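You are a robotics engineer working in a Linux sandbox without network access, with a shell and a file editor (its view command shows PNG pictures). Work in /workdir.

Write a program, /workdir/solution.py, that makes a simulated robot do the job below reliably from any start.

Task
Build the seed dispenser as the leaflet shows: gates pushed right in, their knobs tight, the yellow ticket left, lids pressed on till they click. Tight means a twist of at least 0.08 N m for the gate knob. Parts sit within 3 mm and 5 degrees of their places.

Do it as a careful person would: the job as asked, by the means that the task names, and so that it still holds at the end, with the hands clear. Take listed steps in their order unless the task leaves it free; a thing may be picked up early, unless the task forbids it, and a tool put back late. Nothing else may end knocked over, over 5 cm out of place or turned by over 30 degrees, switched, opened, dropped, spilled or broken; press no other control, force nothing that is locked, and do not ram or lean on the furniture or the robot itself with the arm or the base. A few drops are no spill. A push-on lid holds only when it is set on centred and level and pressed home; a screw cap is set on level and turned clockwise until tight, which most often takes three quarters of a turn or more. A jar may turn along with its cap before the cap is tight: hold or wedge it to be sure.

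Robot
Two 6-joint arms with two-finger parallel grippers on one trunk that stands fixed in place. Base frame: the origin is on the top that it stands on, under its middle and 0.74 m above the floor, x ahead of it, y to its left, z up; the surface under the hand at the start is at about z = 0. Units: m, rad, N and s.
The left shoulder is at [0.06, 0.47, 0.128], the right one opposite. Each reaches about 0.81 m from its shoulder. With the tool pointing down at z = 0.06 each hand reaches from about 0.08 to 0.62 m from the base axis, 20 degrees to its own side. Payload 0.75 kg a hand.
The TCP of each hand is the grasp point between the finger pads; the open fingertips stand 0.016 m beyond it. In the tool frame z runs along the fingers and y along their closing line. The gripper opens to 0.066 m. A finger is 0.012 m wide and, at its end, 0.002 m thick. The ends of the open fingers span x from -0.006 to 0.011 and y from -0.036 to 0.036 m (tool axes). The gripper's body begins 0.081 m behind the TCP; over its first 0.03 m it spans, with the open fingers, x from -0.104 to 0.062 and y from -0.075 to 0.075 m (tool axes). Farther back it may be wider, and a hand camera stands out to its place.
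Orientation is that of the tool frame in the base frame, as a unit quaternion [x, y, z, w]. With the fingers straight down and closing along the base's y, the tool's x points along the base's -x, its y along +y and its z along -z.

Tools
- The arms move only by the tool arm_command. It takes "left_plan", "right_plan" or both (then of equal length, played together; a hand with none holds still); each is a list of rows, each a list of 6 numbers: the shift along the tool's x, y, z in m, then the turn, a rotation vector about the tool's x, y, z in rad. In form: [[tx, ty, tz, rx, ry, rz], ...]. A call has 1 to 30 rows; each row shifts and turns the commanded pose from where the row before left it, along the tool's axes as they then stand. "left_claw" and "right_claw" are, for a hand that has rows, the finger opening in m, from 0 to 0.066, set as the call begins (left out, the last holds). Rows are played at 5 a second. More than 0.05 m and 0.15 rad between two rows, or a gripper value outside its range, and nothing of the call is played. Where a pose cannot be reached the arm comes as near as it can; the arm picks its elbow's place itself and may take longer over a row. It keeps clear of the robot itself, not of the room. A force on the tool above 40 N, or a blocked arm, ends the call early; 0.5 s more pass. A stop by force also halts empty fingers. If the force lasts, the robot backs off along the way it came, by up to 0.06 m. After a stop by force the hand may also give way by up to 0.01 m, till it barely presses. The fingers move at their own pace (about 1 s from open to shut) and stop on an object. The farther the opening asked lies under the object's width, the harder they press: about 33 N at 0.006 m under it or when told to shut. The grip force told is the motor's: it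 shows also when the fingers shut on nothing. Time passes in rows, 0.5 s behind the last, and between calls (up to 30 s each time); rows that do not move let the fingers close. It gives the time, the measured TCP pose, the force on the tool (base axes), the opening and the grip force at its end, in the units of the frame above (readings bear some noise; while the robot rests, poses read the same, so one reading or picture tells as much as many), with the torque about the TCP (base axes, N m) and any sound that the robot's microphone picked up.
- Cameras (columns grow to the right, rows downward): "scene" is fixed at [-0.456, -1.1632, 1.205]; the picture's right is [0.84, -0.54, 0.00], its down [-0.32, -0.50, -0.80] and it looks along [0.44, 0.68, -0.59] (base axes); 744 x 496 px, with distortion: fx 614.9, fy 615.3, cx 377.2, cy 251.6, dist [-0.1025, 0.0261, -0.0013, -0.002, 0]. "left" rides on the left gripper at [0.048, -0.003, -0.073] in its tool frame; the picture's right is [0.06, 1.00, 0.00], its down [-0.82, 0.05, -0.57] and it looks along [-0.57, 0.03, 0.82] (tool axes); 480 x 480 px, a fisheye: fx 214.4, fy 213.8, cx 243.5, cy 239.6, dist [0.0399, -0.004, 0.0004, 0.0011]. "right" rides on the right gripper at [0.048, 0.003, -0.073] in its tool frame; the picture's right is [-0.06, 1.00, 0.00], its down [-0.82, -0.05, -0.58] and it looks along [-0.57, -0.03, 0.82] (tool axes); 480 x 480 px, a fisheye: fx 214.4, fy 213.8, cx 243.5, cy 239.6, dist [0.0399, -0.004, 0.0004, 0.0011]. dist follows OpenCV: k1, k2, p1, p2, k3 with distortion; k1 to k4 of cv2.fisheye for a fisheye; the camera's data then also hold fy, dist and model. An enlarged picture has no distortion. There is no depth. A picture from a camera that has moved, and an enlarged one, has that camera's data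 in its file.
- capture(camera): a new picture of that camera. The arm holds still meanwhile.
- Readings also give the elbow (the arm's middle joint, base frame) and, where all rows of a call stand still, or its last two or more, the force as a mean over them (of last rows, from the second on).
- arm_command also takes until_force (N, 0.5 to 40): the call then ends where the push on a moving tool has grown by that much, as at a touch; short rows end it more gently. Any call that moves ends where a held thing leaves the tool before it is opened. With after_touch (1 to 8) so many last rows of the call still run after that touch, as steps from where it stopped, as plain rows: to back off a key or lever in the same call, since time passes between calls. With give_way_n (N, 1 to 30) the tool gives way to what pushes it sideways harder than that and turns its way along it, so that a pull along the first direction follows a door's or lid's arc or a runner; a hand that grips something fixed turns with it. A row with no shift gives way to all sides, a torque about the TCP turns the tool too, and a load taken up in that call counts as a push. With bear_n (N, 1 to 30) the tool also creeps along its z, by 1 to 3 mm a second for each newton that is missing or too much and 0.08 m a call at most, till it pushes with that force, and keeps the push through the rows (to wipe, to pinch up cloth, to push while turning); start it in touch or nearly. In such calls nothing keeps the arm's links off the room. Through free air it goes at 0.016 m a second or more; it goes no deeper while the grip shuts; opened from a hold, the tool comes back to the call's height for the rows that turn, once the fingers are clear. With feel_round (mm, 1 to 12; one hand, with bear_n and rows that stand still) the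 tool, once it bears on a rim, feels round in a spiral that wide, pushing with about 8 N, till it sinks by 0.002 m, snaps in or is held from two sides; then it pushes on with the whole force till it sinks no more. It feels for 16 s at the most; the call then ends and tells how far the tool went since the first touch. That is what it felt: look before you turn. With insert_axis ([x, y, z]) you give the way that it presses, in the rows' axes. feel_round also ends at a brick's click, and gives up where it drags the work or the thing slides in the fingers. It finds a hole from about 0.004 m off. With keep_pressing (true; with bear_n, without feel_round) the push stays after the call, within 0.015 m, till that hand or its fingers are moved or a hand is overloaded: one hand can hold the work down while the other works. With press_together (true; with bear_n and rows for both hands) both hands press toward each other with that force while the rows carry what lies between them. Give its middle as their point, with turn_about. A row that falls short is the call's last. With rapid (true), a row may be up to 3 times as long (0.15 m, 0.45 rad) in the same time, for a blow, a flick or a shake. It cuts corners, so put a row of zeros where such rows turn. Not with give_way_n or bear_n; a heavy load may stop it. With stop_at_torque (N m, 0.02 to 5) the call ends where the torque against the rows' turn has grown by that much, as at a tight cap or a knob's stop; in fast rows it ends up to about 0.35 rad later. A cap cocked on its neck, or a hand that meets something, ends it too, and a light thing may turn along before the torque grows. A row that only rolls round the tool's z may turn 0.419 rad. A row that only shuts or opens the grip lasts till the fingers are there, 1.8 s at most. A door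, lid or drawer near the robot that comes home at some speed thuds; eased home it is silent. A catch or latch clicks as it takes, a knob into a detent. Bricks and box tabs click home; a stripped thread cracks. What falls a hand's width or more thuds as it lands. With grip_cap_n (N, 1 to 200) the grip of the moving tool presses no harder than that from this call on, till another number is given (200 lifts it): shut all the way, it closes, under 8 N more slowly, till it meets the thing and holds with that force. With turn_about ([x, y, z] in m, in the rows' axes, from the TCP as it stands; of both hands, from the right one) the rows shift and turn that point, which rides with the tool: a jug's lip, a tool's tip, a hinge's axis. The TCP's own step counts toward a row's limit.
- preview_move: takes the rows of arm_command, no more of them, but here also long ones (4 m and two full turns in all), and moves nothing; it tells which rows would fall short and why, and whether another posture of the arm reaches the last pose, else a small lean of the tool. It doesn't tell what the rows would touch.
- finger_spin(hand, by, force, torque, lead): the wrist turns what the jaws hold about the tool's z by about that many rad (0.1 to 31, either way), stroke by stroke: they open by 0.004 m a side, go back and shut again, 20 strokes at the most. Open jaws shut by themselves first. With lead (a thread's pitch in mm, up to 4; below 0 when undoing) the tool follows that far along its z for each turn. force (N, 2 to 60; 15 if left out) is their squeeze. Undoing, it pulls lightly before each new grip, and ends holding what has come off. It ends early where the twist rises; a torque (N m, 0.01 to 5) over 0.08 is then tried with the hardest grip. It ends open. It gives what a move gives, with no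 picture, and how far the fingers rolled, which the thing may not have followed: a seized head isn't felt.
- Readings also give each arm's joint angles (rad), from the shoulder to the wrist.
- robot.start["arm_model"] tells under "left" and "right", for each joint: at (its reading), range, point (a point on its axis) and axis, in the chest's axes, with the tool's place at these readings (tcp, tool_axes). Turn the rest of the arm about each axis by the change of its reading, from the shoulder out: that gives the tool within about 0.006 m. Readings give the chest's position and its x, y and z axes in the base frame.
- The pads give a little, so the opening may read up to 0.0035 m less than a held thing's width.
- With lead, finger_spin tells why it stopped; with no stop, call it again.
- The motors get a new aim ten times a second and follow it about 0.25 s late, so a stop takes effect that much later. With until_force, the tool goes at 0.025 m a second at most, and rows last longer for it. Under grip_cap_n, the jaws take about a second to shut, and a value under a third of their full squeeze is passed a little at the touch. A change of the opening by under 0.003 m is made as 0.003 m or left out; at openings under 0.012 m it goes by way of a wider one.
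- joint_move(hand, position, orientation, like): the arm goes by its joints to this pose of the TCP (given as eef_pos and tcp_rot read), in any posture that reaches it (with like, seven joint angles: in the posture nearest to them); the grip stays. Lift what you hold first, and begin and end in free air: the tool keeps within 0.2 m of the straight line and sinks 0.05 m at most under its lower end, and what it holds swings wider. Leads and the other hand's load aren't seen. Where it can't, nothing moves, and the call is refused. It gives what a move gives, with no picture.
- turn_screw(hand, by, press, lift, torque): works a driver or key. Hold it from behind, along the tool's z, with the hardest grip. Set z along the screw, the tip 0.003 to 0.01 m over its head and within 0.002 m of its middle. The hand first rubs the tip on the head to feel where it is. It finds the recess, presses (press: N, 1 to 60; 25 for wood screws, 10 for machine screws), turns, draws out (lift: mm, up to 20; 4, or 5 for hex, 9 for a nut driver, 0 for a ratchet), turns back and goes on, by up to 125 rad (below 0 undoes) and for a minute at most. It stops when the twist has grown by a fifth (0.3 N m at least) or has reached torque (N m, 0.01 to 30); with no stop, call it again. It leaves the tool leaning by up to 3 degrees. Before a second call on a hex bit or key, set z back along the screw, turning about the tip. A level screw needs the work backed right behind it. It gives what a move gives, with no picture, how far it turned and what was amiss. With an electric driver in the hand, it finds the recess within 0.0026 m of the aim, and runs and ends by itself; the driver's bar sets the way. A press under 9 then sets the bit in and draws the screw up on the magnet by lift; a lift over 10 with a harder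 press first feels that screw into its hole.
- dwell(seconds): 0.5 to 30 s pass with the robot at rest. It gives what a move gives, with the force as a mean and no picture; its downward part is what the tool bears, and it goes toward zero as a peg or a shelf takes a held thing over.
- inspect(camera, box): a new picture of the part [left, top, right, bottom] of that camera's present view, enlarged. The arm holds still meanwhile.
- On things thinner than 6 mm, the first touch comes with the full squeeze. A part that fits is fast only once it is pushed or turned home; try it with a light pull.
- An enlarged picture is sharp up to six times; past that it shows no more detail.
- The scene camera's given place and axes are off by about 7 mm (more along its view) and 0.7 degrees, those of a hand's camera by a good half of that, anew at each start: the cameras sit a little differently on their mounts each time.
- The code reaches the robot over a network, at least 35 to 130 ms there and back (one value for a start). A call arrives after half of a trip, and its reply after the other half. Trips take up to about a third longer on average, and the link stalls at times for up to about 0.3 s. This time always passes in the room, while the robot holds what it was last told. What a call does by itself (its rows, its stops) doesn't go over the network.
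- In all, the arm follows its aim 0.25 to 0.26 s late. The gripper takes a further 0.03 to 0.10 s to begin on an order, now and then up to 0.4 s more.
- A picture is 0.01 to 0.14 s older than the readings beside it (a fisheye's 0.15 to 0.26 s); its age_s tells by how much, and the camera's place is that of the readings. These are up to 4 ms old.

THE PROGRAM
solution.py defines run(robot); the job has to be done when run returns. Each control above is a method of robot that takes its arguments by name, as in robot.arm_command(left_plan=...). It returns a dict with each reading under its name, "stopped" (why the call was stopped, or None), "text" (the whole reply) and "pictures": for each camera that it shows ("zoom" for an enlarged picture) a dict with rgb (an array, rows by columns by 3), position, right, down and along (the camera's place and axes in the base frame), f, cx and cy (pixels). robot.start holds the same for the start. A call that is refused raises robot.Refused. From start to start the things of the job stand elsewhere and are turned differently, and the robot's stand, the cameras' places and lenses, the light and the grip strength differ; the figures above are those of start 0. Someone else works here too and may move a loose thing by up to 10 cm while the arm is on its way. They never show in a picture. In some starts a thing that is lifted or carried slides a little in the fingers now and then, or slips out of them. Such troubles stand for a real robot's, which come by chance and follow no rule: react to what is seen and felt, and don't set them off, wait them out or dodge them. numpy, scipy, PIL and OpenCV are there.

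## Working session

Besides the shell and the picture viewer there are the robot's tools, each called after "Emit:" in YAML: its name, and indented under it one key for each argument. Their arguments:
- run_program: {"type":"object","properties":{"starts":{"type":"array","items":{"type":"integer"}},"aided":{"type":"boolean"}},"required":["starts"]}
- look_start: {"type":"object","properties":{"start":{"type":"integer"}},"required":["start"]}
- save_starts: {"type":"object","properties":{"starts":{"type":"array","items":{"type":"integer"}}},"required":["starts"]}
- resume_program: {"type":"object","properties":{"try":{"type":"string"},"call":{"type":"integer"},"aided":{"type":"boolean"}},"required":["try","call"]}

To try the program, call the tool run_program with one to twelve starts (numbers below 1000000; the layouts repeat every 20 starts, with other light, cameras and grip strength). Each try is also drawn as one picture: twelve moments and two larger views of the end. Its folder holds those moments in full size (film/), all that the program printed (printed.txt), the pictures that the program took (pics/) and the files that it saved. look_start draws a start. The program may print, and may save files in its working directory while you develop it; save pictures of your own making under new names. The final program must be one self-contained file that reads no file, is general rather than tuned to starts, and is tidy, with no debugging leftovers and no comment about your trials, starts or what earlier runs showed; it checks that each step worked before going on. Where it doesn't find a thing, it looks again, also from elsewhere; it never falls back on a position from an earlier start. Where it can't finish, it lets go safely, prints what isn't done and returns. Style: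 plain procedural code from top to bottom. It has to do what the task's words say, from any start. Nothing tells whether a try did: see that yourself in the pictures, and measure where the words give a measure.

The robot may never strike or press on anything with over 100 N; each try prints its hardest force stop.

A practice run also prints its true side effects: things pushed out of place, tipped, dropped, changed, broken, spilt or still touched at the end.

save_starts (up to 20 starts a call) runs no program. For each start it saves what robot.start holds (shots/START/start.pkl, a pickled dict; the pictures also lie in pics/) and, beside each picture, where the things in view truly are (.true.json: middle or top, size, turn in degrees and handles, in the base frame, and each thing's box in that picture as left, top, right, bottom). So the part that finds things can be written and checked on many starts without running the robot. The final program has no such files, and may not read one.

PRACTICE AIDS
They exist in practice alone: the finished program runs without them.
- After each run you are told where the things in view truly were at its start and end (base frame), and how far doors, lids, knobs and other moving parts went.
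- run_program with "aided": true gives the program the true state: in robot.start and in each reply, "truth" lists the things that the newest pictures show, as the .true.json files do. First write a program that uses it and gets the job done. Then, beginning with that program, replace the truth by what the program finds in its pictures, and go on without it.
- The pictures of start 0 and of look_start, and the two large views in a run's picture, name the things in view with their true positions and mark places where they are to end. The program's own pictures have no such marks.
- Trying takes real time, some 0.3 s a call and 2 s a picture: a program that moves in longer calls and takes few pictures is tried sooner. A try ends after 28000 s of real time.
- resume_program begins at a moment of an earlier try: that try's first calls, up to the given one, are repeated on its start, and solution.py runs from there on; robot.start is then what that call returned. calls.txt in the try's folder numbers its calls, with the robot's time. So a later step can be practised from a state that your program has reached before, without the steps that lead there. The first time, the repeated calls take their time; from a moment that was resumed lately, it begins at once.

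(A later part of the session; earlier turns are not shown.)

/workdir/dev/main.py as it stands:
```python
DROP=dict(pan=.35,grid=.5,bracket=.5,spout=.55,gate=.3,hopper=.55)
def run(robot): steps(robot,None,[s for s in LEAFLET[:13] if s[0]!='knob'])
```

View /tmp/a.png

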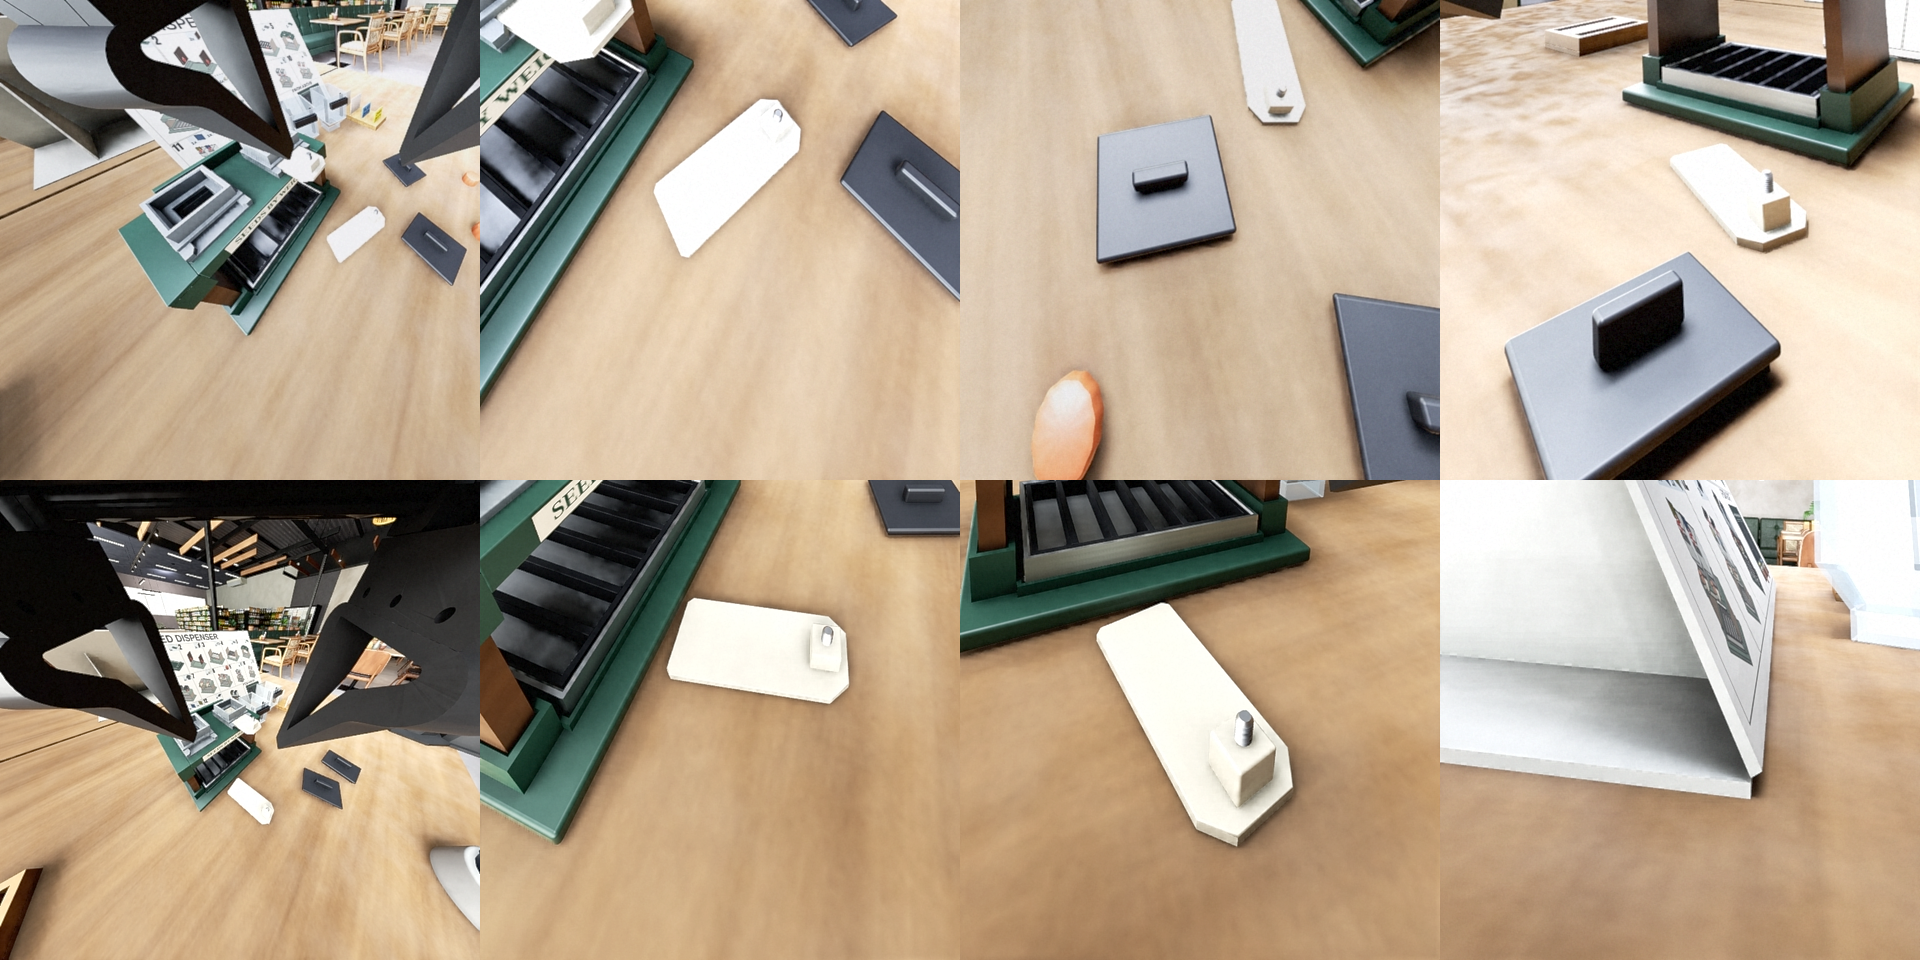

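```bash
cd /workdir && ls && wc -l src/*.py && cat dev/build.sh && cat dev/go.sh && ls dev | head -120
```

```text
__pycache__
dev
log.txt
pics
runs
shots
solution.py
src
start0
   197 src/a_geom.py
   103 src/b_parts.py
    87 src/c_kin.py
   219 src/d_edge.py
   168 src/e_belief.py
   313 src/f_move.py
   225 src/g_look.py
   146 src/h_find.py
   152 src/h_stray.py
   273 src/i_plan.py
   223 src/j_take.py
   284 src/k_fit.py
   113 src/m_main.py
  2503 total
#!/bin/bash
# build.sh [dev files...]
cd /workdir/src; cat [a-y]_*.py $(for f in "$@"; do echo /workdir/dev/$f; done) > /workdir/solution.py
#!/bin/bash
# go.sh RUN CALL LAST : dev build that resumes from a checkpoint
if [ "$1" = "-" ]; then ck=None; else ck="'$(ls -d /workdir/runs/$1*|head -1)/ck/$2.pkl'"; fi
echo "def run(robot): steps(robot,$ck,${3:-99})" > /workdir/dev/main.py
/workdir/dev/build.sh z_dev.py main.py; python -m py_compile /workdir/solution.py
base.py
build.sh
cal1.pkl
cal2.pkl
drop.py
drop2.py
edge.py
enter_stats.py
exp1.py
exp2.py
exp3.py
exp4.py
exp5.py
fall_test.py
geom.py
go.sh
gridv.py
kin.py
lean_test.py
lg.sh
main.py
mock.py
models0.py
mont.py
ov.sh
par.json
pfit.py
ph.py
plan_test.py
rec.sh
src_030
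src_032
src_033
src_034
src_035
src_036
src_037
src_040
src_042
src_044
stats.py
sub.py
t1.py
t10.py
t2.py
t3.py
t4.py
t5.py
t6.py
t7.py
t8.py
t9.py
tools.py
u1.py
u2.py
u3.py
u4.py
u5.py
u6.py
unused.py
v1.py
v2.py
w1.py
x1.py
z_dev.py
```

```bash
cd /workdir && cat src/a_geom.py src/b_parts.py
```

```text
from functools import cache
from itertools import islice, product, takewhile
from types import SimpleNamespace

import cv2
import numpy as np
from scipy.spatial import ConvexHull
from scipy.spatial.transform import Rotation

MM = 0.001
DEG = np.pi / 180


# ---------------------------------------------------------------- poses

def turn(vector):
    return cv2.Rodrigues(np.array(vector, float))[0]


def pose(x=0.0, y=0.0, z=0.0, yaw=0.0, pitch=0.0, roll=0.0):
    """A 4x4 pose from a place in m and angles in degrees."""
    T = np.eye(4)
    T[:3, :3] = turn([0, 0, yaw * DEG]) @ turn([0, pitch * DEG, 0]) @ turn([roll * DEG, 0, 0])
    T[:3, 3] = x, y, z
    return T


def inv(T):
    U = np.eye(4)
    U[:3, :3] = T[:3, :3].T
    U[:3, 3] = -T[:3, :3].T @ T[:3, 3]
    return U


def carry(T, points):
    return np.asarray(points) @ T[:3, :3].T + T[:3, 3]


def twist(d):
    """The pose made of the shift d[:3] and the rotation vector d[3:]."""
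    T = np.eye(4)
    T[:3, :3] = turn(d[3:])
    T[:3, 3] = d[:3]
    return T


def untwist(T):
    sine = 0.5 * np.array([T[2, 1] - T[1, 2], T[0, 2] - T[2, 0], T[1, 0] - T[0, 1]])
    angle = np.arctan2(np.linalg.norm(sine), 0.5 * (np.trace(T[:3, :3]) - 1))
    vector = sine / np.sinc(angle / np.pi) if angle < 3 else Rotation.from_matrix(T[:3, :3]).as_rotvec()
    return np.concatenate([T[:3, 3], vector])


def skew(v):
    return np.array([[0, -v[2], v[1]], [v[2], 0, -v[0]], [-v[1], v[0], 0]])


def adjoint(T):
    """Takes a small motion in the frame T to the same motion in T's parent frame."""
    A = np.zeros((6, 6))
    A[:3, :3] = A[3:, 3:] = T[:3, :3]
    A[:3, 3:] = skew(T[:3, 3]) @ T[:3, :3]
    return A


def spread(shift, angle):
    """A pose covariance from standard deviations in mm and degrees."""
    return np.diag(np.r_[np.ones(3) * shift * MM, np.ones(3) * angle * DEG] ** 2)


def in_own_axes(T, cov, point):
    """A covariance about a point of the pose T and along the base's axes, told about and along T itself."""
    A = adjoint(inv(T) @ pose(*carry(T, point)))
    return A @ cov @ A.T


def stands(T):
    return T[2, 2] > 0.97


def yaw_of(T):
    return np.degrees(np.arctan2(T[1, 0], T[0, 0]))


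# ---------------------------------------------------------------- solid models

def box(x0, x1, y0, y1, z0, z1):
    return [(x, y, z) for x in (x0, x1) for y in (y0, y1) for z in (z0, z1)]


def slab(x, y, dx, dy, z0, z1):
    return box(x - dx / 2, x + dx / 2, y - dy / 2, y + dy / 2, z0, z1)


def prism(outline, z0, z1):
    return [(x, y, z) for x, y in outline for z in (z0, z1)]


def frame(x, y, dx, dy, hx, hy, z0, z1, bevel=0.0):
    """Four walls, dx by dy outside, round a hole of hx by hy whose upper edge may be bevelled."""
    def section(outer, inner):
        top = [(inner / 2, z1 - bevel), (inner / 2 + bevel, z1)] if bevel else [(inner / 2, z1)]
        return [(inner / 2, z0), (outer / 2, z0), (outer / 2, z1)] + top
    return [[(x + s * a, y + b, z) for a, z in section(dx, hx) for b in (-dy / 2, dy / 2)] for s in (-1, 1)] + \
           [[(x + b, y + s * a, z) for a, z in section(dy, hy) for b in (-dx / 2, dx / 2)] for s in (-1, 1)]


def faces_of(corners):
    planes = []
    for plane in ConvexHull(corners).equations:
        if not any(np.allclose(plane, other, atol=1e-6) for other in planes):
            planes.append(plane)
    return np.array(planes)


def stack_planes(solids):
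    planes = [faces_of(corners) for corners in solids]
    most = max(len(p) for p in planes)
    return np.array([np.vstack([p] + [p[:1]] * (most - len(p))) for p in planes])


def build_model(solids, milky=(), spacing=2.0):
    """Points along the creases of a union of convex solids, given by their corners in mm."""
    every = [np.array(s, float) * MM for s in list(solids) + list(milky)]
    planes = stack_planes(every)
    points, tangents = [], []
    for corners in every:
        faces = faces_of(corners)
        on = np.abs(corners @ faces[:, :3].T + faces[:, 3]) < 1e-7
        for i in range(len(corners)):
            for j in range(i):
                if (on[i] & on[j]).sum() < 2:
                    continue
                way = corners[j] - corners[i]
                length = np.linalg.norm(way)
                count = int(round(length / (spacing * MM)))
                for t in (np.arange(count) + 0.5) / max(count, 1):
                    points.append(corners[i] + t * way)
                    tangents.append(way / length)
    points, tangents = np.array(points), np.array(tangents)
    u = np.cross(tangents, np.eye(3)[np.abs(tangents).argmin(1)])
    u /= np.linalg.norm(u, axis=1, keepdims=True)
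    v = np.cross(tangents, u)
    filled = np.zeros(len(points), int)
    for a in (np.arange(24) + 0.5) * np.pi / 12:
        probe = points + 0.1 * MM * (np.cos(a) * u + np.sin(a) * v)
        filled += ((planes[:, :, :3] @ probe.T + planes[:, :, 3:]).max(1) < 0).any(0)
    keep = np.flatnonzero((filled != 12) & (filled < 24))
    cells = np.c_[np.round(points[keep] / (0.5 * MM)), np.round(np.abs(tangents[keep]))]
    keep = keep[np.sort(np.unique(cells, axis=0, return_index=True)[1])]
    corners = np.vstack(every)
    return {"points": points[keep], "tangents": tangents[keep], "solids": every, "planes": planes,
            "opaque": planes[:len(solids)], "milky": planes[len(solids):], "low": corners.min(0), "high": corners.max(0)}


def hidden(points, eye, planes):
    """Which points a set of convex solids hides from the eye."""
    if not len(planes) or not len(points):
        return np.zeros(len(points), bool)
    a = (planes[:, :, :3] @ points.T + planes[:, :, 3:] + 0.05 * MM).astype(np.float32)
    b = (planes[:, :, :3] @ eye + planes[:, :, 3]).astype(np.float32)[:, :, None]
    closing = a - b
    t = a / np.where(np.abs(closing) < 1e-9, -1e-9, closing)
    enter = np.where(closing > 1e-9, t, 0).max(1).clip(0)
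    leave = np.where(closing > 1e-9, 1, t).min(1).clip(None, 1)
    return (enter < leave).any(0)


def merge(placed):
    """One model made of several (model, pose) pairs."""
    def stacked(key):
        most = max(m[key].shape[1] for m, T in placed)
        return np.vstack([np.concatenate([m[key]] + [m[key][:, :1]] * (most - m[key].shape[1]), 1) @ inv(T) for m, T in placed])

    points = np.vstack([carry(T, m["points"]) for m, T in placed])
    return {"points": points, "tangents": np.vstack([m["tangents"] @ T[:3, :3].T for m, T in placed]),
            "solids": [carry(T, corners) for m, T in placed for corners in m["solids"]],
            "opaque": stacked("opaque"), "milky": stacked("milky"), "low": points.min(0), "high": points.max(0)}


def corners_of(model):
    return np.array(box(*np.c_[model["low"], model["high"]].ravel()))


def middle_of(model):
    return (model["low"] + model["high"]) / 2


def radius_of(model):
    return np.linalg.norm(model["high"] - model["low"]) / 2


def apart(model, T, U):
    """How far a model's points lie from each other in two poses."""
    return np.sqrt(np.mean(np.sum((carry(T, model["points"]) - carry(U, model["points"])) ** 2, 1)))


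# ---------------------------------------------------------------- the parts (mm; x away from the front, y left, z up)

def ring(x, radius, count):
    return [(x + radius * np.cos(a), radius * np.sin(a)) for a in np.arange(count) * 2 * np.pi / count]


SIDES = (1, -1)
SHAPES = {
    "foot": [slab(0, 0, 139, 199, 0, 12)] + frame(0, 0, 107, 148, 102, 142, 12, 17)
    + [wall for s in SIDES for wall in frame(0, s * 84, 98.8, 20.8, 90.8, 12.8, 12, 36, 1)],
    "panel": [slab(0, 0, 90, 12, 1, 111) + slab(0, 0, 88, 10, 0, 112)],
    "pan": [slab(0, 0, 100, 140, 0, 4)] + frame(0, 0, 100, 140, 95.6, 135.6, 0, 18),
    "grid": frame(0, 0, 93, 133, 85.5, 126, 0, 13) + [slab(0, k * 21.2, 93, 4, 0, 13) for k in range(-2, 3)],
    "bracket": [box(-49, 49, -26.3, 26.3, 15.5, 30), box(41, 45, -59, 59, 30, 48)]
    + [solid for s in SIDES for solid in (box(s * 18.8, s * 49, -94, 94, 15.5, 30), box(-49, 49, s * 63.7, s * 94, 15.5, 30),
                                          box(-49, 49, s * 74.6, s * 94, 0, 30))],
    "spout": frame(0, 0, 36, 36, 28, 28, 0, 36) + frame(0, 0, 56, 56, 28, 28, 36, 39.6)
    + frame(0, 0, 56, 56, 28, 28, 45.2, 49) + frame(0, 0, 49, 49, 41, 41, 49, 64, 1)
    + [box(-38, -28, -28, 28, 36, 39.6), box(22, 28, -28, 28, 39.6, 45.2)]
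    + [prism([(-38, s * 28), (-38, s * 23), (-34, s * 20.5), (28, s * 20.5), (28, s * 28)], 39.6, 45.2) for s in SIDES],
    "gate": [prism([(x, s * y) for x, y in ((-49, 12), (-39, 20), (46, 20), (49, 17)) for s in SIDES], 0, 3.8),
             slab(-36, 0, 15.7, 15.7, 3.8, 17), prism(ring(-36, 3, 6), 17, 27)],
    "knob": [[(x, y, z) for radius, z in ((13, 0), (12.1, 19)) for x, y in ring(0, radius, 12)], prism(ring(0, 3.6, 12), -0.2, 1)],
    "hopper": frame(-42.6, 0, 9.8, 50, 3.8, 43.8, 88.5, 104, 0.8) + [slab(-42.6, 0, 9.8, 50, 88.5, 90.5)]
    + [[(-22 + k * x, s * y, z) for x, z in ((1.9, 40), (4.9, 40), (4.9, 107), (3.9, 107), (1.9, 105)) for y in (22, 26)]
       for k in SIDES for s in SIDES],
    "pane": [slab(0, 0, 3, 51, 0, 62)],
    "ticket": [slab(0, 0, 3, 43, 0, 45)],
    "lid": [slab(0, 0, 68.5, 50.5, 0, 6.5), slab(0, 0, 75.6, 57.6, 6.5, 8.9), slab(0, 0, 30.3, 6.9, 8.9, 23)],
    "block": [slab(0, 0, 112, 80, 0, 23.6)],
    "rack": [slab(0, 0, 151, 65, 0, 15.7)],
}
SEE_THROUGH = {"hopper": frame(0, 0, 76, 58, 70, 52, 40, 115) + frame(0, 0, 40, 40, 34, 34, 0, 15.7)
               + [slab(0, 0, 40, 40, 15.7, 15.7)[::2] + slab(0, 0, 76, 58, 40, 40)[::2]]}
MODELS = {kind: build_model(solids, SEE_THROUGH.get(kind, ())) for kind, solids in SHAPES.items()}
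# Only the rims of the knob and of its hole show as edges, not its flutes.
MODELS["knob"] = build_model(SHAPES["knob"], spacing=1.0)
RIMS = np.abs(MODELS["knob"]["tangents"][:, 2]) < 0.5
MODELS["knob"].update({key: MODELS["knob"][key][RIMS] for key in ("points", "tangents")})

# What stands in the two holders at the start.
CONTENTS = {
    "block": [("panel 1", pose(0, 0.024, 0.006)), ("panel 2", pose(0, -0.024, 0.006))],
    "rack": [(name, pose(x, 0, 0.006)) for name, x in
             (("ticket 1", -0.06), ("ticket 2", -0.02), ("pane 1", 0.02), ("pane 2", 0.06))],
}

# How a part that has toppled may lie (pitch and roll).
TOPPLED = {"hopper": [(0, 90), (0, -90), (90, 0), (-79, 0), (180, 0)], "knob": [(90, 0), (180, 0)], "pane": [(90, 0)], "ticket": [(90, 0)],
           "spout": [(0, 74), (0, -74), (0, 90), (0, -90), (74, 0), (90, 0), (-60, 0), (180, 0)], "panel": [(0, 90), (90, 0)]}
# The turns after which a part looks much as before, though it isn't the same.
LOOKALIKES = {"spout": [pose(yaw=90), pose(yaw=180), pose(yaw=270)], "hopper": [pose(yaw=180)], "gate": [pose(yaw=180)],
              "bracket": [pose(yaw=180)], "knob": [pose(0, 0, 0.019, roll=180)]}
# What has the table's colour.
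WOODEN = ("panel", "block", "rack")

# The hand in the tool frame. A finger's y counts outward from its tip's face.
FINGER_LINES = [((8.95, 0, 16), (-1.14, 0, 16)), ((-1.14, 0, 16), (-19.08, 5.02, -36)),
                ((9, 1.38, 16), (14.22, 13.14, -10)), ((8.95, 0, 16), (15.97, 3.88, -20)),
                ((2.8, 1.76, -1.69), (6.25, 3.75, -20)), ((2.8, 1.76, -1.69), (-7.07, 4.57, -30))]
FINGER = [[(x, y, 16.3) for x in (-1.5, 9.3) for y in (0, 1.6)] + [(x, y, -45) for x in (-23, 25) for y in (5.5, 27)],
          box(-24, 28, 6, 28, -81, -45)]
PINCH = pose(-0.004, 0, -0.011)
FINGERS = {s: build_model([np.multiply(solid, (1, s, 1)) for solid in FINGER], spacing=3.5) for s in SIDES}
PALM = build_model([box(-23, 23, -75, 75, -118, -81), box(20, 62, -10, 10, -106, -82), box(-108, -20, -24, 24, -152, -105),
                    box(-30, 30, -36, 36, -230, -118)], spacing=9)
ARM_LINK = build_model([box(-34, 34, -34, 34, 20, 330)], spacing=20)
LEAFLET_STAND = build_model([[(x, y, z) for x, z in ((0, 0), (148, 257), (296, 0)) for y in (-210, 210)]], spacing=6)
POLE = build_model([prism(ring(-4, 52, 12), 0, 45), slab(-4, 0, 72, 72, 45, 105), prism(ring(-4, 34, 6), 105, 1000)], spacing=40)
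ARM_FOOT = build_model([prism(ring(0, 100, 10), 0, 60)], spacing=30)
PATCH = build_model([prism(ring(0, 150, 8), -2, 0)], spacing=30)


def kind_of(name):
    return name.split()[0]


def on_table(model, attitude):
    """The pose in which a model that is turned like this touches the table with its middle over the origin."""
    T = attitude @ pose(*-middle_of(model))
    return pose(0, 0, -carry(T, model["points"])[:, 2].min()) @ T


def resting_poses(kind):
    """The poses in which a part may lie on the bare table, the upright one first."""
    return [on_table(MODELS[kind], pose(pitch=pitch, roll=roll)) for pitch, roll in [(0, 0)] + TOPPLED.get(kind, [])]


def leaning_poses(kind):
    """Poses in which a part may lean on something, some 25 degrees apart."""
    slopes = [(pitch, around) for pitch in range(22, 170, 23) for around in np.linspace(0, 360, round(14 * np.sin(pitch * DEG)), False)]
    return [on_table(MODELS[kind], pose(pitch=pitch) @ pose(yaw=around)) for pitch, around in slopes if kind in TOPPLED or pitch < 50]


def finger_creases(opening):
    """The creases of both fingers that the hand's own camera sees."""
    lines = np.array([np.add(line, (0, opening / MM / 2, 0)) * (1, s, 1) for line in FINGER_LINES for s in SIDES]) * MM
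    way = lines[:, 1] - lines[:, 0]
    points = (lines[:, :1] + np.linspace(0.06, 0.97, 20)[:, None] * way[:, None]).reshape(-1, 3)
    return {"points": points, "tangents": np.repeat(way / np.linalg.norm(way, axis=1, keepdims=True), 20, 0),
            "opaque": (), "milky": (), "low": points.min(0), "high": points.max(0)}
```

```bash
cd /workdir && cat src/h_find.py src/h_stray.py
```

```text
# ---------------------------------------------------------------- finding the parts

# Where the search for each kind begins, counted from the foot (x, y, yaw), and how far it is likely turned from that.
SEARCH = {"pan": (-0.02, 0.2, 95, 45), "bracket": (-0.22, 0.16, 0, 45), "grid": (0.18, 0.15, 0, 45),
          "block": (0.06, 0.32, 0, 45), "gate": (-0.18, 0, 0, 45), "spout": (-0.05, -0.22, 0, 40),
          "hopper": (0.06, -0.22, 0, 35), "rack": (0.02, -0.36, 0, 40), "lid": (-0.2, -0.15, 0, 45),
          "knob": (-0.2, -0.25, 0, 15)}
# The share of its edges that a part has to show to count as found. Plain shapes fit false places more easily.
LIKENESS = {"foot": 0.44, "block": 0.5, "panel": 0.5, "pan": 0.55, "grid": 0.38, "bracket": 0.41, "spout": 0.44, "gate": 0.5,
            "knob": 0.46, "hopper": 0.38, "rack": 0.35, "pane": 0.5, "ticket": 0.55, "lid": 0.52}
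ON_TABLE = spread((30, 30, 0.2), (0.1, 0.1, 15))


def level(T):
    return pose(T[0, 3], T[1, 3], 0, yaw_of(T))


def anchor(view, but=(), most=3):
    """Corrects the arm's errors by the known things that fill most of a picture."""
    back, shown = inv(where(view["hand"] + " camera")), []
    for name in state.things:
        if state.parent[name] is None and name not in but:
            model = MODELS[kind_of(name)]
            X = carry(back @ where(name), model["points"])
            uv = project(view, X)
            inside = (X[:, 2] > 0.02) & (uv > 0).all(1) & (uv < 480).all(1)
            if inside.mean() > 0.6:
                shown.append((inside.mean() * radius_of(model), name))
    for _, name in sorted(shown, reverse=True)[:most]:
        sense(view, with_contents(name), spread(0.4, 0.3))


def nearer_hand(point):
    return "left" if point[1] > 0.02 else "right"


def look_over(centre, reach, height, attempt=0, hand=None, farthest=0.36):
    """A picture of a square of the table."""
    hand = hand or nearer_hand(centre)
    target = np.array([centre[0], centre[1], 0.3 * height])
    poses = viewpoints(hand, target, min(farthest, 2.2 * reach + 0.7 * height), 10 + 25 * (attempt % 2))
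    if not poses:
        park(other_hand(hand))
        poses = viewpoints(hand, target, 0.3, 30)
    if not poses:
        return None
    travel(hand, poses[min(2 * attempt, len(poses) - 1)], claw=None if held_in(hand) else 0.066)
    return photograph(hand, np.array(slab(centre[0], centre[1], 2 * reach, 2 * reach, 0, 0.3 * height)), 0.0)


def enter(name, T):
    """Adds a thing that stands on the table, and what it holds, to the known things."""
    believe(name, None, level(T), ON_TABLE)
    state.things.append(name)
    for inner, U in CONTENTS.get(name, ()):
        believe(inner, name, U, spread((0.5, 0.5, 0.3), (1.2, 1.2, 0.5)))
        state.things.append(inner)


def search(names, around, turns, attempt=0):
    """Looks for things of one kind near a pose, and tells which of them it didn't find."""
    kind, names, reach = kind_of(names[0]), list(names), 0.12
    model = merge([(MODELS[kind], np.eye(4))] + [(MODELS[kind_of(inner)], U) for inner, U in CONTENTS.get(kind, ())])
    view = look_over(around[:3, 3], reach + 0.5 * radius_of(MODELS[kind]), model["high"][2], attempt)
    if view is None:
        return names
    anchor(view)
    believe("probe", None, around, spread(0.01, 0.01))
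    doubt = np.sqrt(np.diag(relative("probe", view["hand"] + " camera")[1]))
    cov = spread((3, 3, 0.7 + doubt[2] / MM), (0.3 + doubt[3] / DEG, 0.3 + doubt[4] / DEG, 3))
    for found in guesses(view, model, around, reach, turns, cov, ()):
        if not names or found["match"] < LIKENESS[kind] - 0.1 or overlaps(model, found["pose"], ()):
            continue
        close = photograph(view["hand"], carry(found["pose"], corners_of(model)))
        again = fit_in(close, model, found["pose"], cov, blockers_for(close, model, found["pose"], ()))
        if again["match"] > LIKENESS[kind] and again["count"] > 40:
            name = names.pop(0)
            enter(name, again["pose"])
            accept(close, name, again, spread(0.4, 0.3), middle_of(model))
    return names


def outward_from(around):
    """A pose, twice, and then poses all over the table, the nearest first."""
    shifts = sorted(product(np.arange(-4, 5) * 0.13, np.arange(-7, 8) * 0.13), key=np.linalg.norm)
    poses = [pose(*shift) @ around for shift in shifts[1:]]
    return [around, around] + [T for T in poses if 0.02 < T[0, 3] < 0.72 and abs(T[1, 3] - 0.08) < 0.55]


def find(names, around, turns):
    """Searches outward from a pose until these things of one kind are found."""
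    for attempt, T in enumerate(outward_from(around)):
        if names:
            names = search(names, T, turns if attempt == 0 else min(90, 2 * turns), attempt if attempt < 2 else 0)
    if names:
        raise Trouble("can't find the " + kind_of(names[0]))


def find_leaflet():
    """The leaflet's stand behind the parts, which the arms have to keep clear of."""
    around = pose(*where("foot")[:2, 3]) @ pose(0.16, -0.2)
    for T in viewpoints("right", carry(around, (0.06, 0, 0.1)), 0.4, 50)[:12:3]:
        travel("right", T)
        view = photograph("right", carry(around, corners_of(LEAFLET_STAND)))
        for found in guesses(view, LEAFLET_STAND, around, 0.1, 20, spread((4, 4, 3), (0.5, 1, 2)), ())[:1]:
            if convinces(found):
                return state.furniture.append((LEAFLET_STAND, found["pose"]))
    raise Trouble("can't find the leaflet")


def sort_tickets():
    """Tells the tickets apart by their colour: the yellow one goes to the left."""
    def yellowness(name):
        face = np.array([(0, y, z) for y in range(-16, 17, 4) for z in (30, 35, 40)]) * MM
        pixels = project(view, carry(inv(where(view["hand"] + " camera")) @ where(name), face))
        columns, rows = np.rint(pixels).astype(int).clip(0, 479).T
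        return np.median(view["tone"][rows, columns] @ [1, 0, -1])

    view = look_over(where("rack")[:3, 3], 0.08, 0.06, 1)
    if view is None or not sense(view, with_contents("rack")):
        raise Trouble("the tickets don't show", "rack")
    state.tickets = dict(zip((-1, 1), sorted(("ticket 1", "ticket 2"), key=yellowness)))


def survey():
    """Calibrates both hands and finds every part."""
    state.keep_out = [(build_model([box(100, 750, -380, 380, 0, 125), box(270, 750, 380, 620, 0, 125),
                                   box(600, 900, -400, 200, 0, 260)], spacing=500), np.eye(4))]
    for hand in HANDS:
        park(hand)
        calibrate_fingers(hand)
    if "foot" not in state.things:
        find(["foot"], pose(0.4, 0.12), 15)
    for kind, (x, y, yaw, turns) in SEARCH.items():
        if kind == "spout" and state.furniture[-1][0] is not LEAFLET_STAND:
            park("left")
            view = look_over(where("foot")[:3, 3] - [0.05, 0, 0], 0.17, 0.03, hand="right")
            if view is not None:
                anchor(view)
            find_leaflet()
        names = [kind + " 1", kind + " 2"] if kind in ("gate", "spout", "hopper", "lid", "knob") else [kind]
        find([name for name in names if name not in state.things], pose(*where("foot")[:2, 3]) @ pose(x, y, 0, yaw), turns)
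    state.keep_out = []
    sort_tickets()


# ---------------------------------------------------------------- finding what has fallen or been moved

ANYHOW, FALLEN = spread(20, 15), spread((4, 4, 6), (6, 6, 4))
KNOCKED = spread((3, 3, 0.01), (0.01, 0.01, 4))


def silhouette(view, bodies):
    """The pixels that some bodies cover."""
    mask = np.zeros(view["tone"].shape[:2], np.uint8)
    for model, T in bodies:
        for corners in model["solids"]:
            X = carry(inv(view["eye"]) @ T, corners)
            if (X[:, 2] > 0.01).mean() > 0.4:
                X[:, 2] = X[:, 2].clip(0.01)
                cv2.fillConvexPoly(mask, cv2.convexHull(project(view, X).clip(-3000, 3000).astype(np.int32)), 1)
    return mask > 0


def grown(mask, pixels):
    return cv2.dilate(mask.astype(np.uint8), cv2.getStructuringElement(cv2.MORPH_ELLIPSE, (2 * pixels + 1,) * 2)) > 0


def table_in(view):
    """The pixels that show the part of the table that is worked on, if nothing is in the way."""
    v, u = np.indices(view["tone"].shape[:2])
    rays = np.dstack([u - view["cx"], v - view["cy"], np.full(u.shape, view["f"])]) @ view["eye"][:3, :3].T
    places = view["eye"][:2, 3] + rays[..., :2] * view["eye"][2, 3] / (-rays[..., 2:]).clip(1e-3)
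    return (np.abs(places - [0.36, 0.05]) < [0.42, 0.6]).all(2)


def search_view(view, name):
    """Readies a picture for the search for a thing. It tells where bare table should show and where that has a strange
    colour instead. Edges count for less on bare table, and where known things account for them."""
    group = with_contents(name)
    anchor(view, group, 6)
    view = dict(placed(view), bodies=bodies_before(view, group), wooden=kind_of(name) in WOODEN)
    known, glaring = grown(silhouette(view, view["bodies"]), 4), view["rgb"][..., 0] > 251
    bare = table_in(view) & ~known & ~glaring
    tones = cv2.GaussianBlur(np.log(view["rgb"].astype(np.float32) + 10), (0, 0), 1.2)
    warmth, tint = tones @ np.float32([1, 0, -1]), tones @ np.float32([1, -2, 1])
    wood, cast = (np.percentile(warmth[bare], 65), np.median(tint[bare])) if bare.any() else (0.0, 0.0)
    like_wood = (warmth > 0.45 * wood) & (warmth < wood + 0.6) & (np.abs(tint - cast) < 0.12)
    strange = grown(~grown(~bare | like_wood, 2), 2)
    weight = np.where(view["wooden"] | glaring | grown(strange, 8), 1, np.where(known, 0.7, 0.3)).astype(np.float32)
    weight[silhouette(view, state.furniture)] *= 0.5
    for model, T in thing_bodies(group):
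        for u, v in gather([view], model, T, in_the_way(view["eye"][:3, 3], model, T, view["bodies"]))[0]["uv"]:
            cv2.circle(weight, (round(u), round(v)), 3, 0.2, -1)
    blobs = cv2.connectedComponents(grown(strange, 3).astype(np.uint8))[1] * strange
    return dict(view, bare=bare, blobs=blobs, brown=warmth + tint > wood + cast - 0.22, unexplained=weight,
                around=as_obstacles(thing_bodies(group) + state.furniture))


def suits_colours(view, model, T):
    """How well a model's outline agrees with the blobs of strange colour that it touches, from 0 to 1.
    A wooden thing only has to be brown in good part."""
    outline = silhouette(view, [(model, T)])
    if view["wooden"]:
        return min(0.8, 2 * (outline & view["brown"]).sum() / (outline.sum() + 1) - 0.45)
    hit = outline & (view["blobs"] > 0)
    missed = np.isin(view["blobs"], np.unique(view["blobs"][hit])) & grown(outline, 25) & ~outline
    return (hit.sum() + 0.06 * outline.sum()) / ((outline & view["bare"]).sum() + missed.sum() + 0.1 * outline.sum() + 1)


def stray_fit(view, model, T, cov):
    """A fit whose merit also tells whether it suits the colours, and whether it neither floats nor sinks into anything."""
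    found = fit([view], model, T, cov, in_the_way(view["eye"][:3, 3], model, T, view["bodies"]))
    colour = suits_colours(view, model, found["pose"]) - 0.8
    gap = abs(clearance([(model, found["pose"])], view["around"]))
    return dict(found, merit=merit_of(found, view, model) + 0.3 * colour - 12 * np.clip(gap - 0.003, 0, 0.02))


def stray_fits(view, name, around, reach, leaning):
    """Fits of a thing near a pose in each way that it may lie, also on other things. The best come first."""
    kind, model, kept = kind_of(name), body_of(with_contents(name)), []
    lies = [raised(T, height) for T in resting_poses(kind) for height in (0, 0.02)] + (leaning_poses(kind) if leaning else [])
    likely = sweep(view, model, [around @ T for T in lies], reach, 180 if kind in TOPPLED else 90, step_for(model))
    fits = [stray_fit(view, model, T, in_own_axes(T, FALLEN, middle_of(model))) for T in islice(likely, 24)]
    for found in sorted(fits, key=lambda found: -found["merit"]):
        if all(apart(model, found["pose"], other["pose"]) > 0.003 for other in kept):
            kept.append(found)
    return kept[:6]


def look_near(name, around, reach, attempt):
    """A picture of the table near a pose, by a hand that is free if there is one within reach."""
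    size, hand = radius_of(body_of(with_contents(name))), nearer_hand(around[:3, 3])
    hand = other_hand(hand) if held_in(hand) and abs(around[1, 3]) < 0.2 else hand
    park(other_hand(hand))
    view = look_over(around[:3, 3], reach + 0.8 * size, 2 * size, attempt, hand, 0.27)
    return view and search_view(view, name)


def look_from_aside(name, T, first):
    """One more picture of a thing that seems to lie at T, from well away from where the first was taken."""
    hand, model = first["hand"], body_of(with_contents(name))

    def worth(tool):
        eye = carry(tool, state.value[hand + " camera"][:3, 3])
        shown = shown_share(eye, model, T, thing_bodies(with_contents(name)) + state.furniture)
        return shown + min(0.4, 3 * np.linalg.norm(eye - first["eye"][:3, 3]))

    travel(hand, max(viewpoints(hand, carry(T, middle_of(model)), 0.1 + 2 * radius_of(model), 35) + [where(hand)], key=worth))
    return search_view(photograph(hand, carry(T, corners_of(model)), 0.2), name)


def examine(name, around, attempt):
    """Looks closely from two sides at a place where a thing may lie. Tells whether it is there."""
    def on_both(T, views):
        fits = [stray_fit(view, model, T, spread(2.5, 2)) for view in views]
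        return {"pose": fits[-1]["pose"], "merit": np.mean([found["merit"] for found in fits])}

    kind, model = kind_of(name), body_of(with_contents(name))
    first = look_near(name, around, 0.03, attempt)
    fits = stray_fits(first, name, around, 0.04, True) if first else []
    if not fits or fits[0]["merit"] < LIKENESS[kind] - 0.25:
        return False
    views = [first, look_from_aside(name, fits[0]["pose"], first)]
    fits += stray_fits(views[1], name, around, 0.04, True)
    best = max((on_both(found["pose"], views) for found in fits), key=lambda found: found["merit"])
    best = max([best] + [on_both(best["pose"] @ turned, views) for turned in LOOKALIKES.get(kind, ())], key=lambda found: found["merit"])
    if best["merit"] < LIKENESS[kind] - 0.13:
        return False
    T = best["pose"]
    flat = T[2, 2] > np.cos(4 * DEG) and abs(T[2, 3]) < 0.004
    believe(name, None, level(T) if flat else T, spread((3, 3, 0.2), (0.1, 0.1, 3)) if flat else spread(2, 2))
    sense(views[1], with_contents(name), spread(0.5, 0.5))
    return True


def find_again(name):
    """Searches outward for a thing from where it was last, and makes sure of it from close by."""
    middle, tried = middle_of(body_of(with_contents(name))), []
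    start = level(where(name) @ pose(*middle))
    for other in state.things:
        if state.parent[other] is None and other != "foot" and np.linalg.norm((where(other) - start)[:2, 3]) < 0.15:
            loosen(other, in_own_axes(where(other), KNOCKED, (0, 0, 0)))
    for attempt, around in enumerate(outward_from(start)):
        view = look_near(name, around, 0.12, attempt if attempt < 2 else 0)
        for found in stray_fits(view, name, around, 0.12, False) if view else ():
            at = carry(found["pose"], middle)[:2]
            if found["merit"] > 0.35 * LIKENESS[kind_of(name)] and all(np.linalg.norm(at - other) > 0.03 for other in tried):
                tried.append(at)
                believe(name, None, found["pose"], ANYHOW)
                if examine(name, pose(*at, 0, yaw_of(start)), attempt % 2):
                    return
        if attempt == 0:
            tried.clear()
    believe(name, None, start @ pose(*-middle * [1, 1, 0]), ANYHOW)
    raise Trouble("can't find the " + kind_of(name))
```

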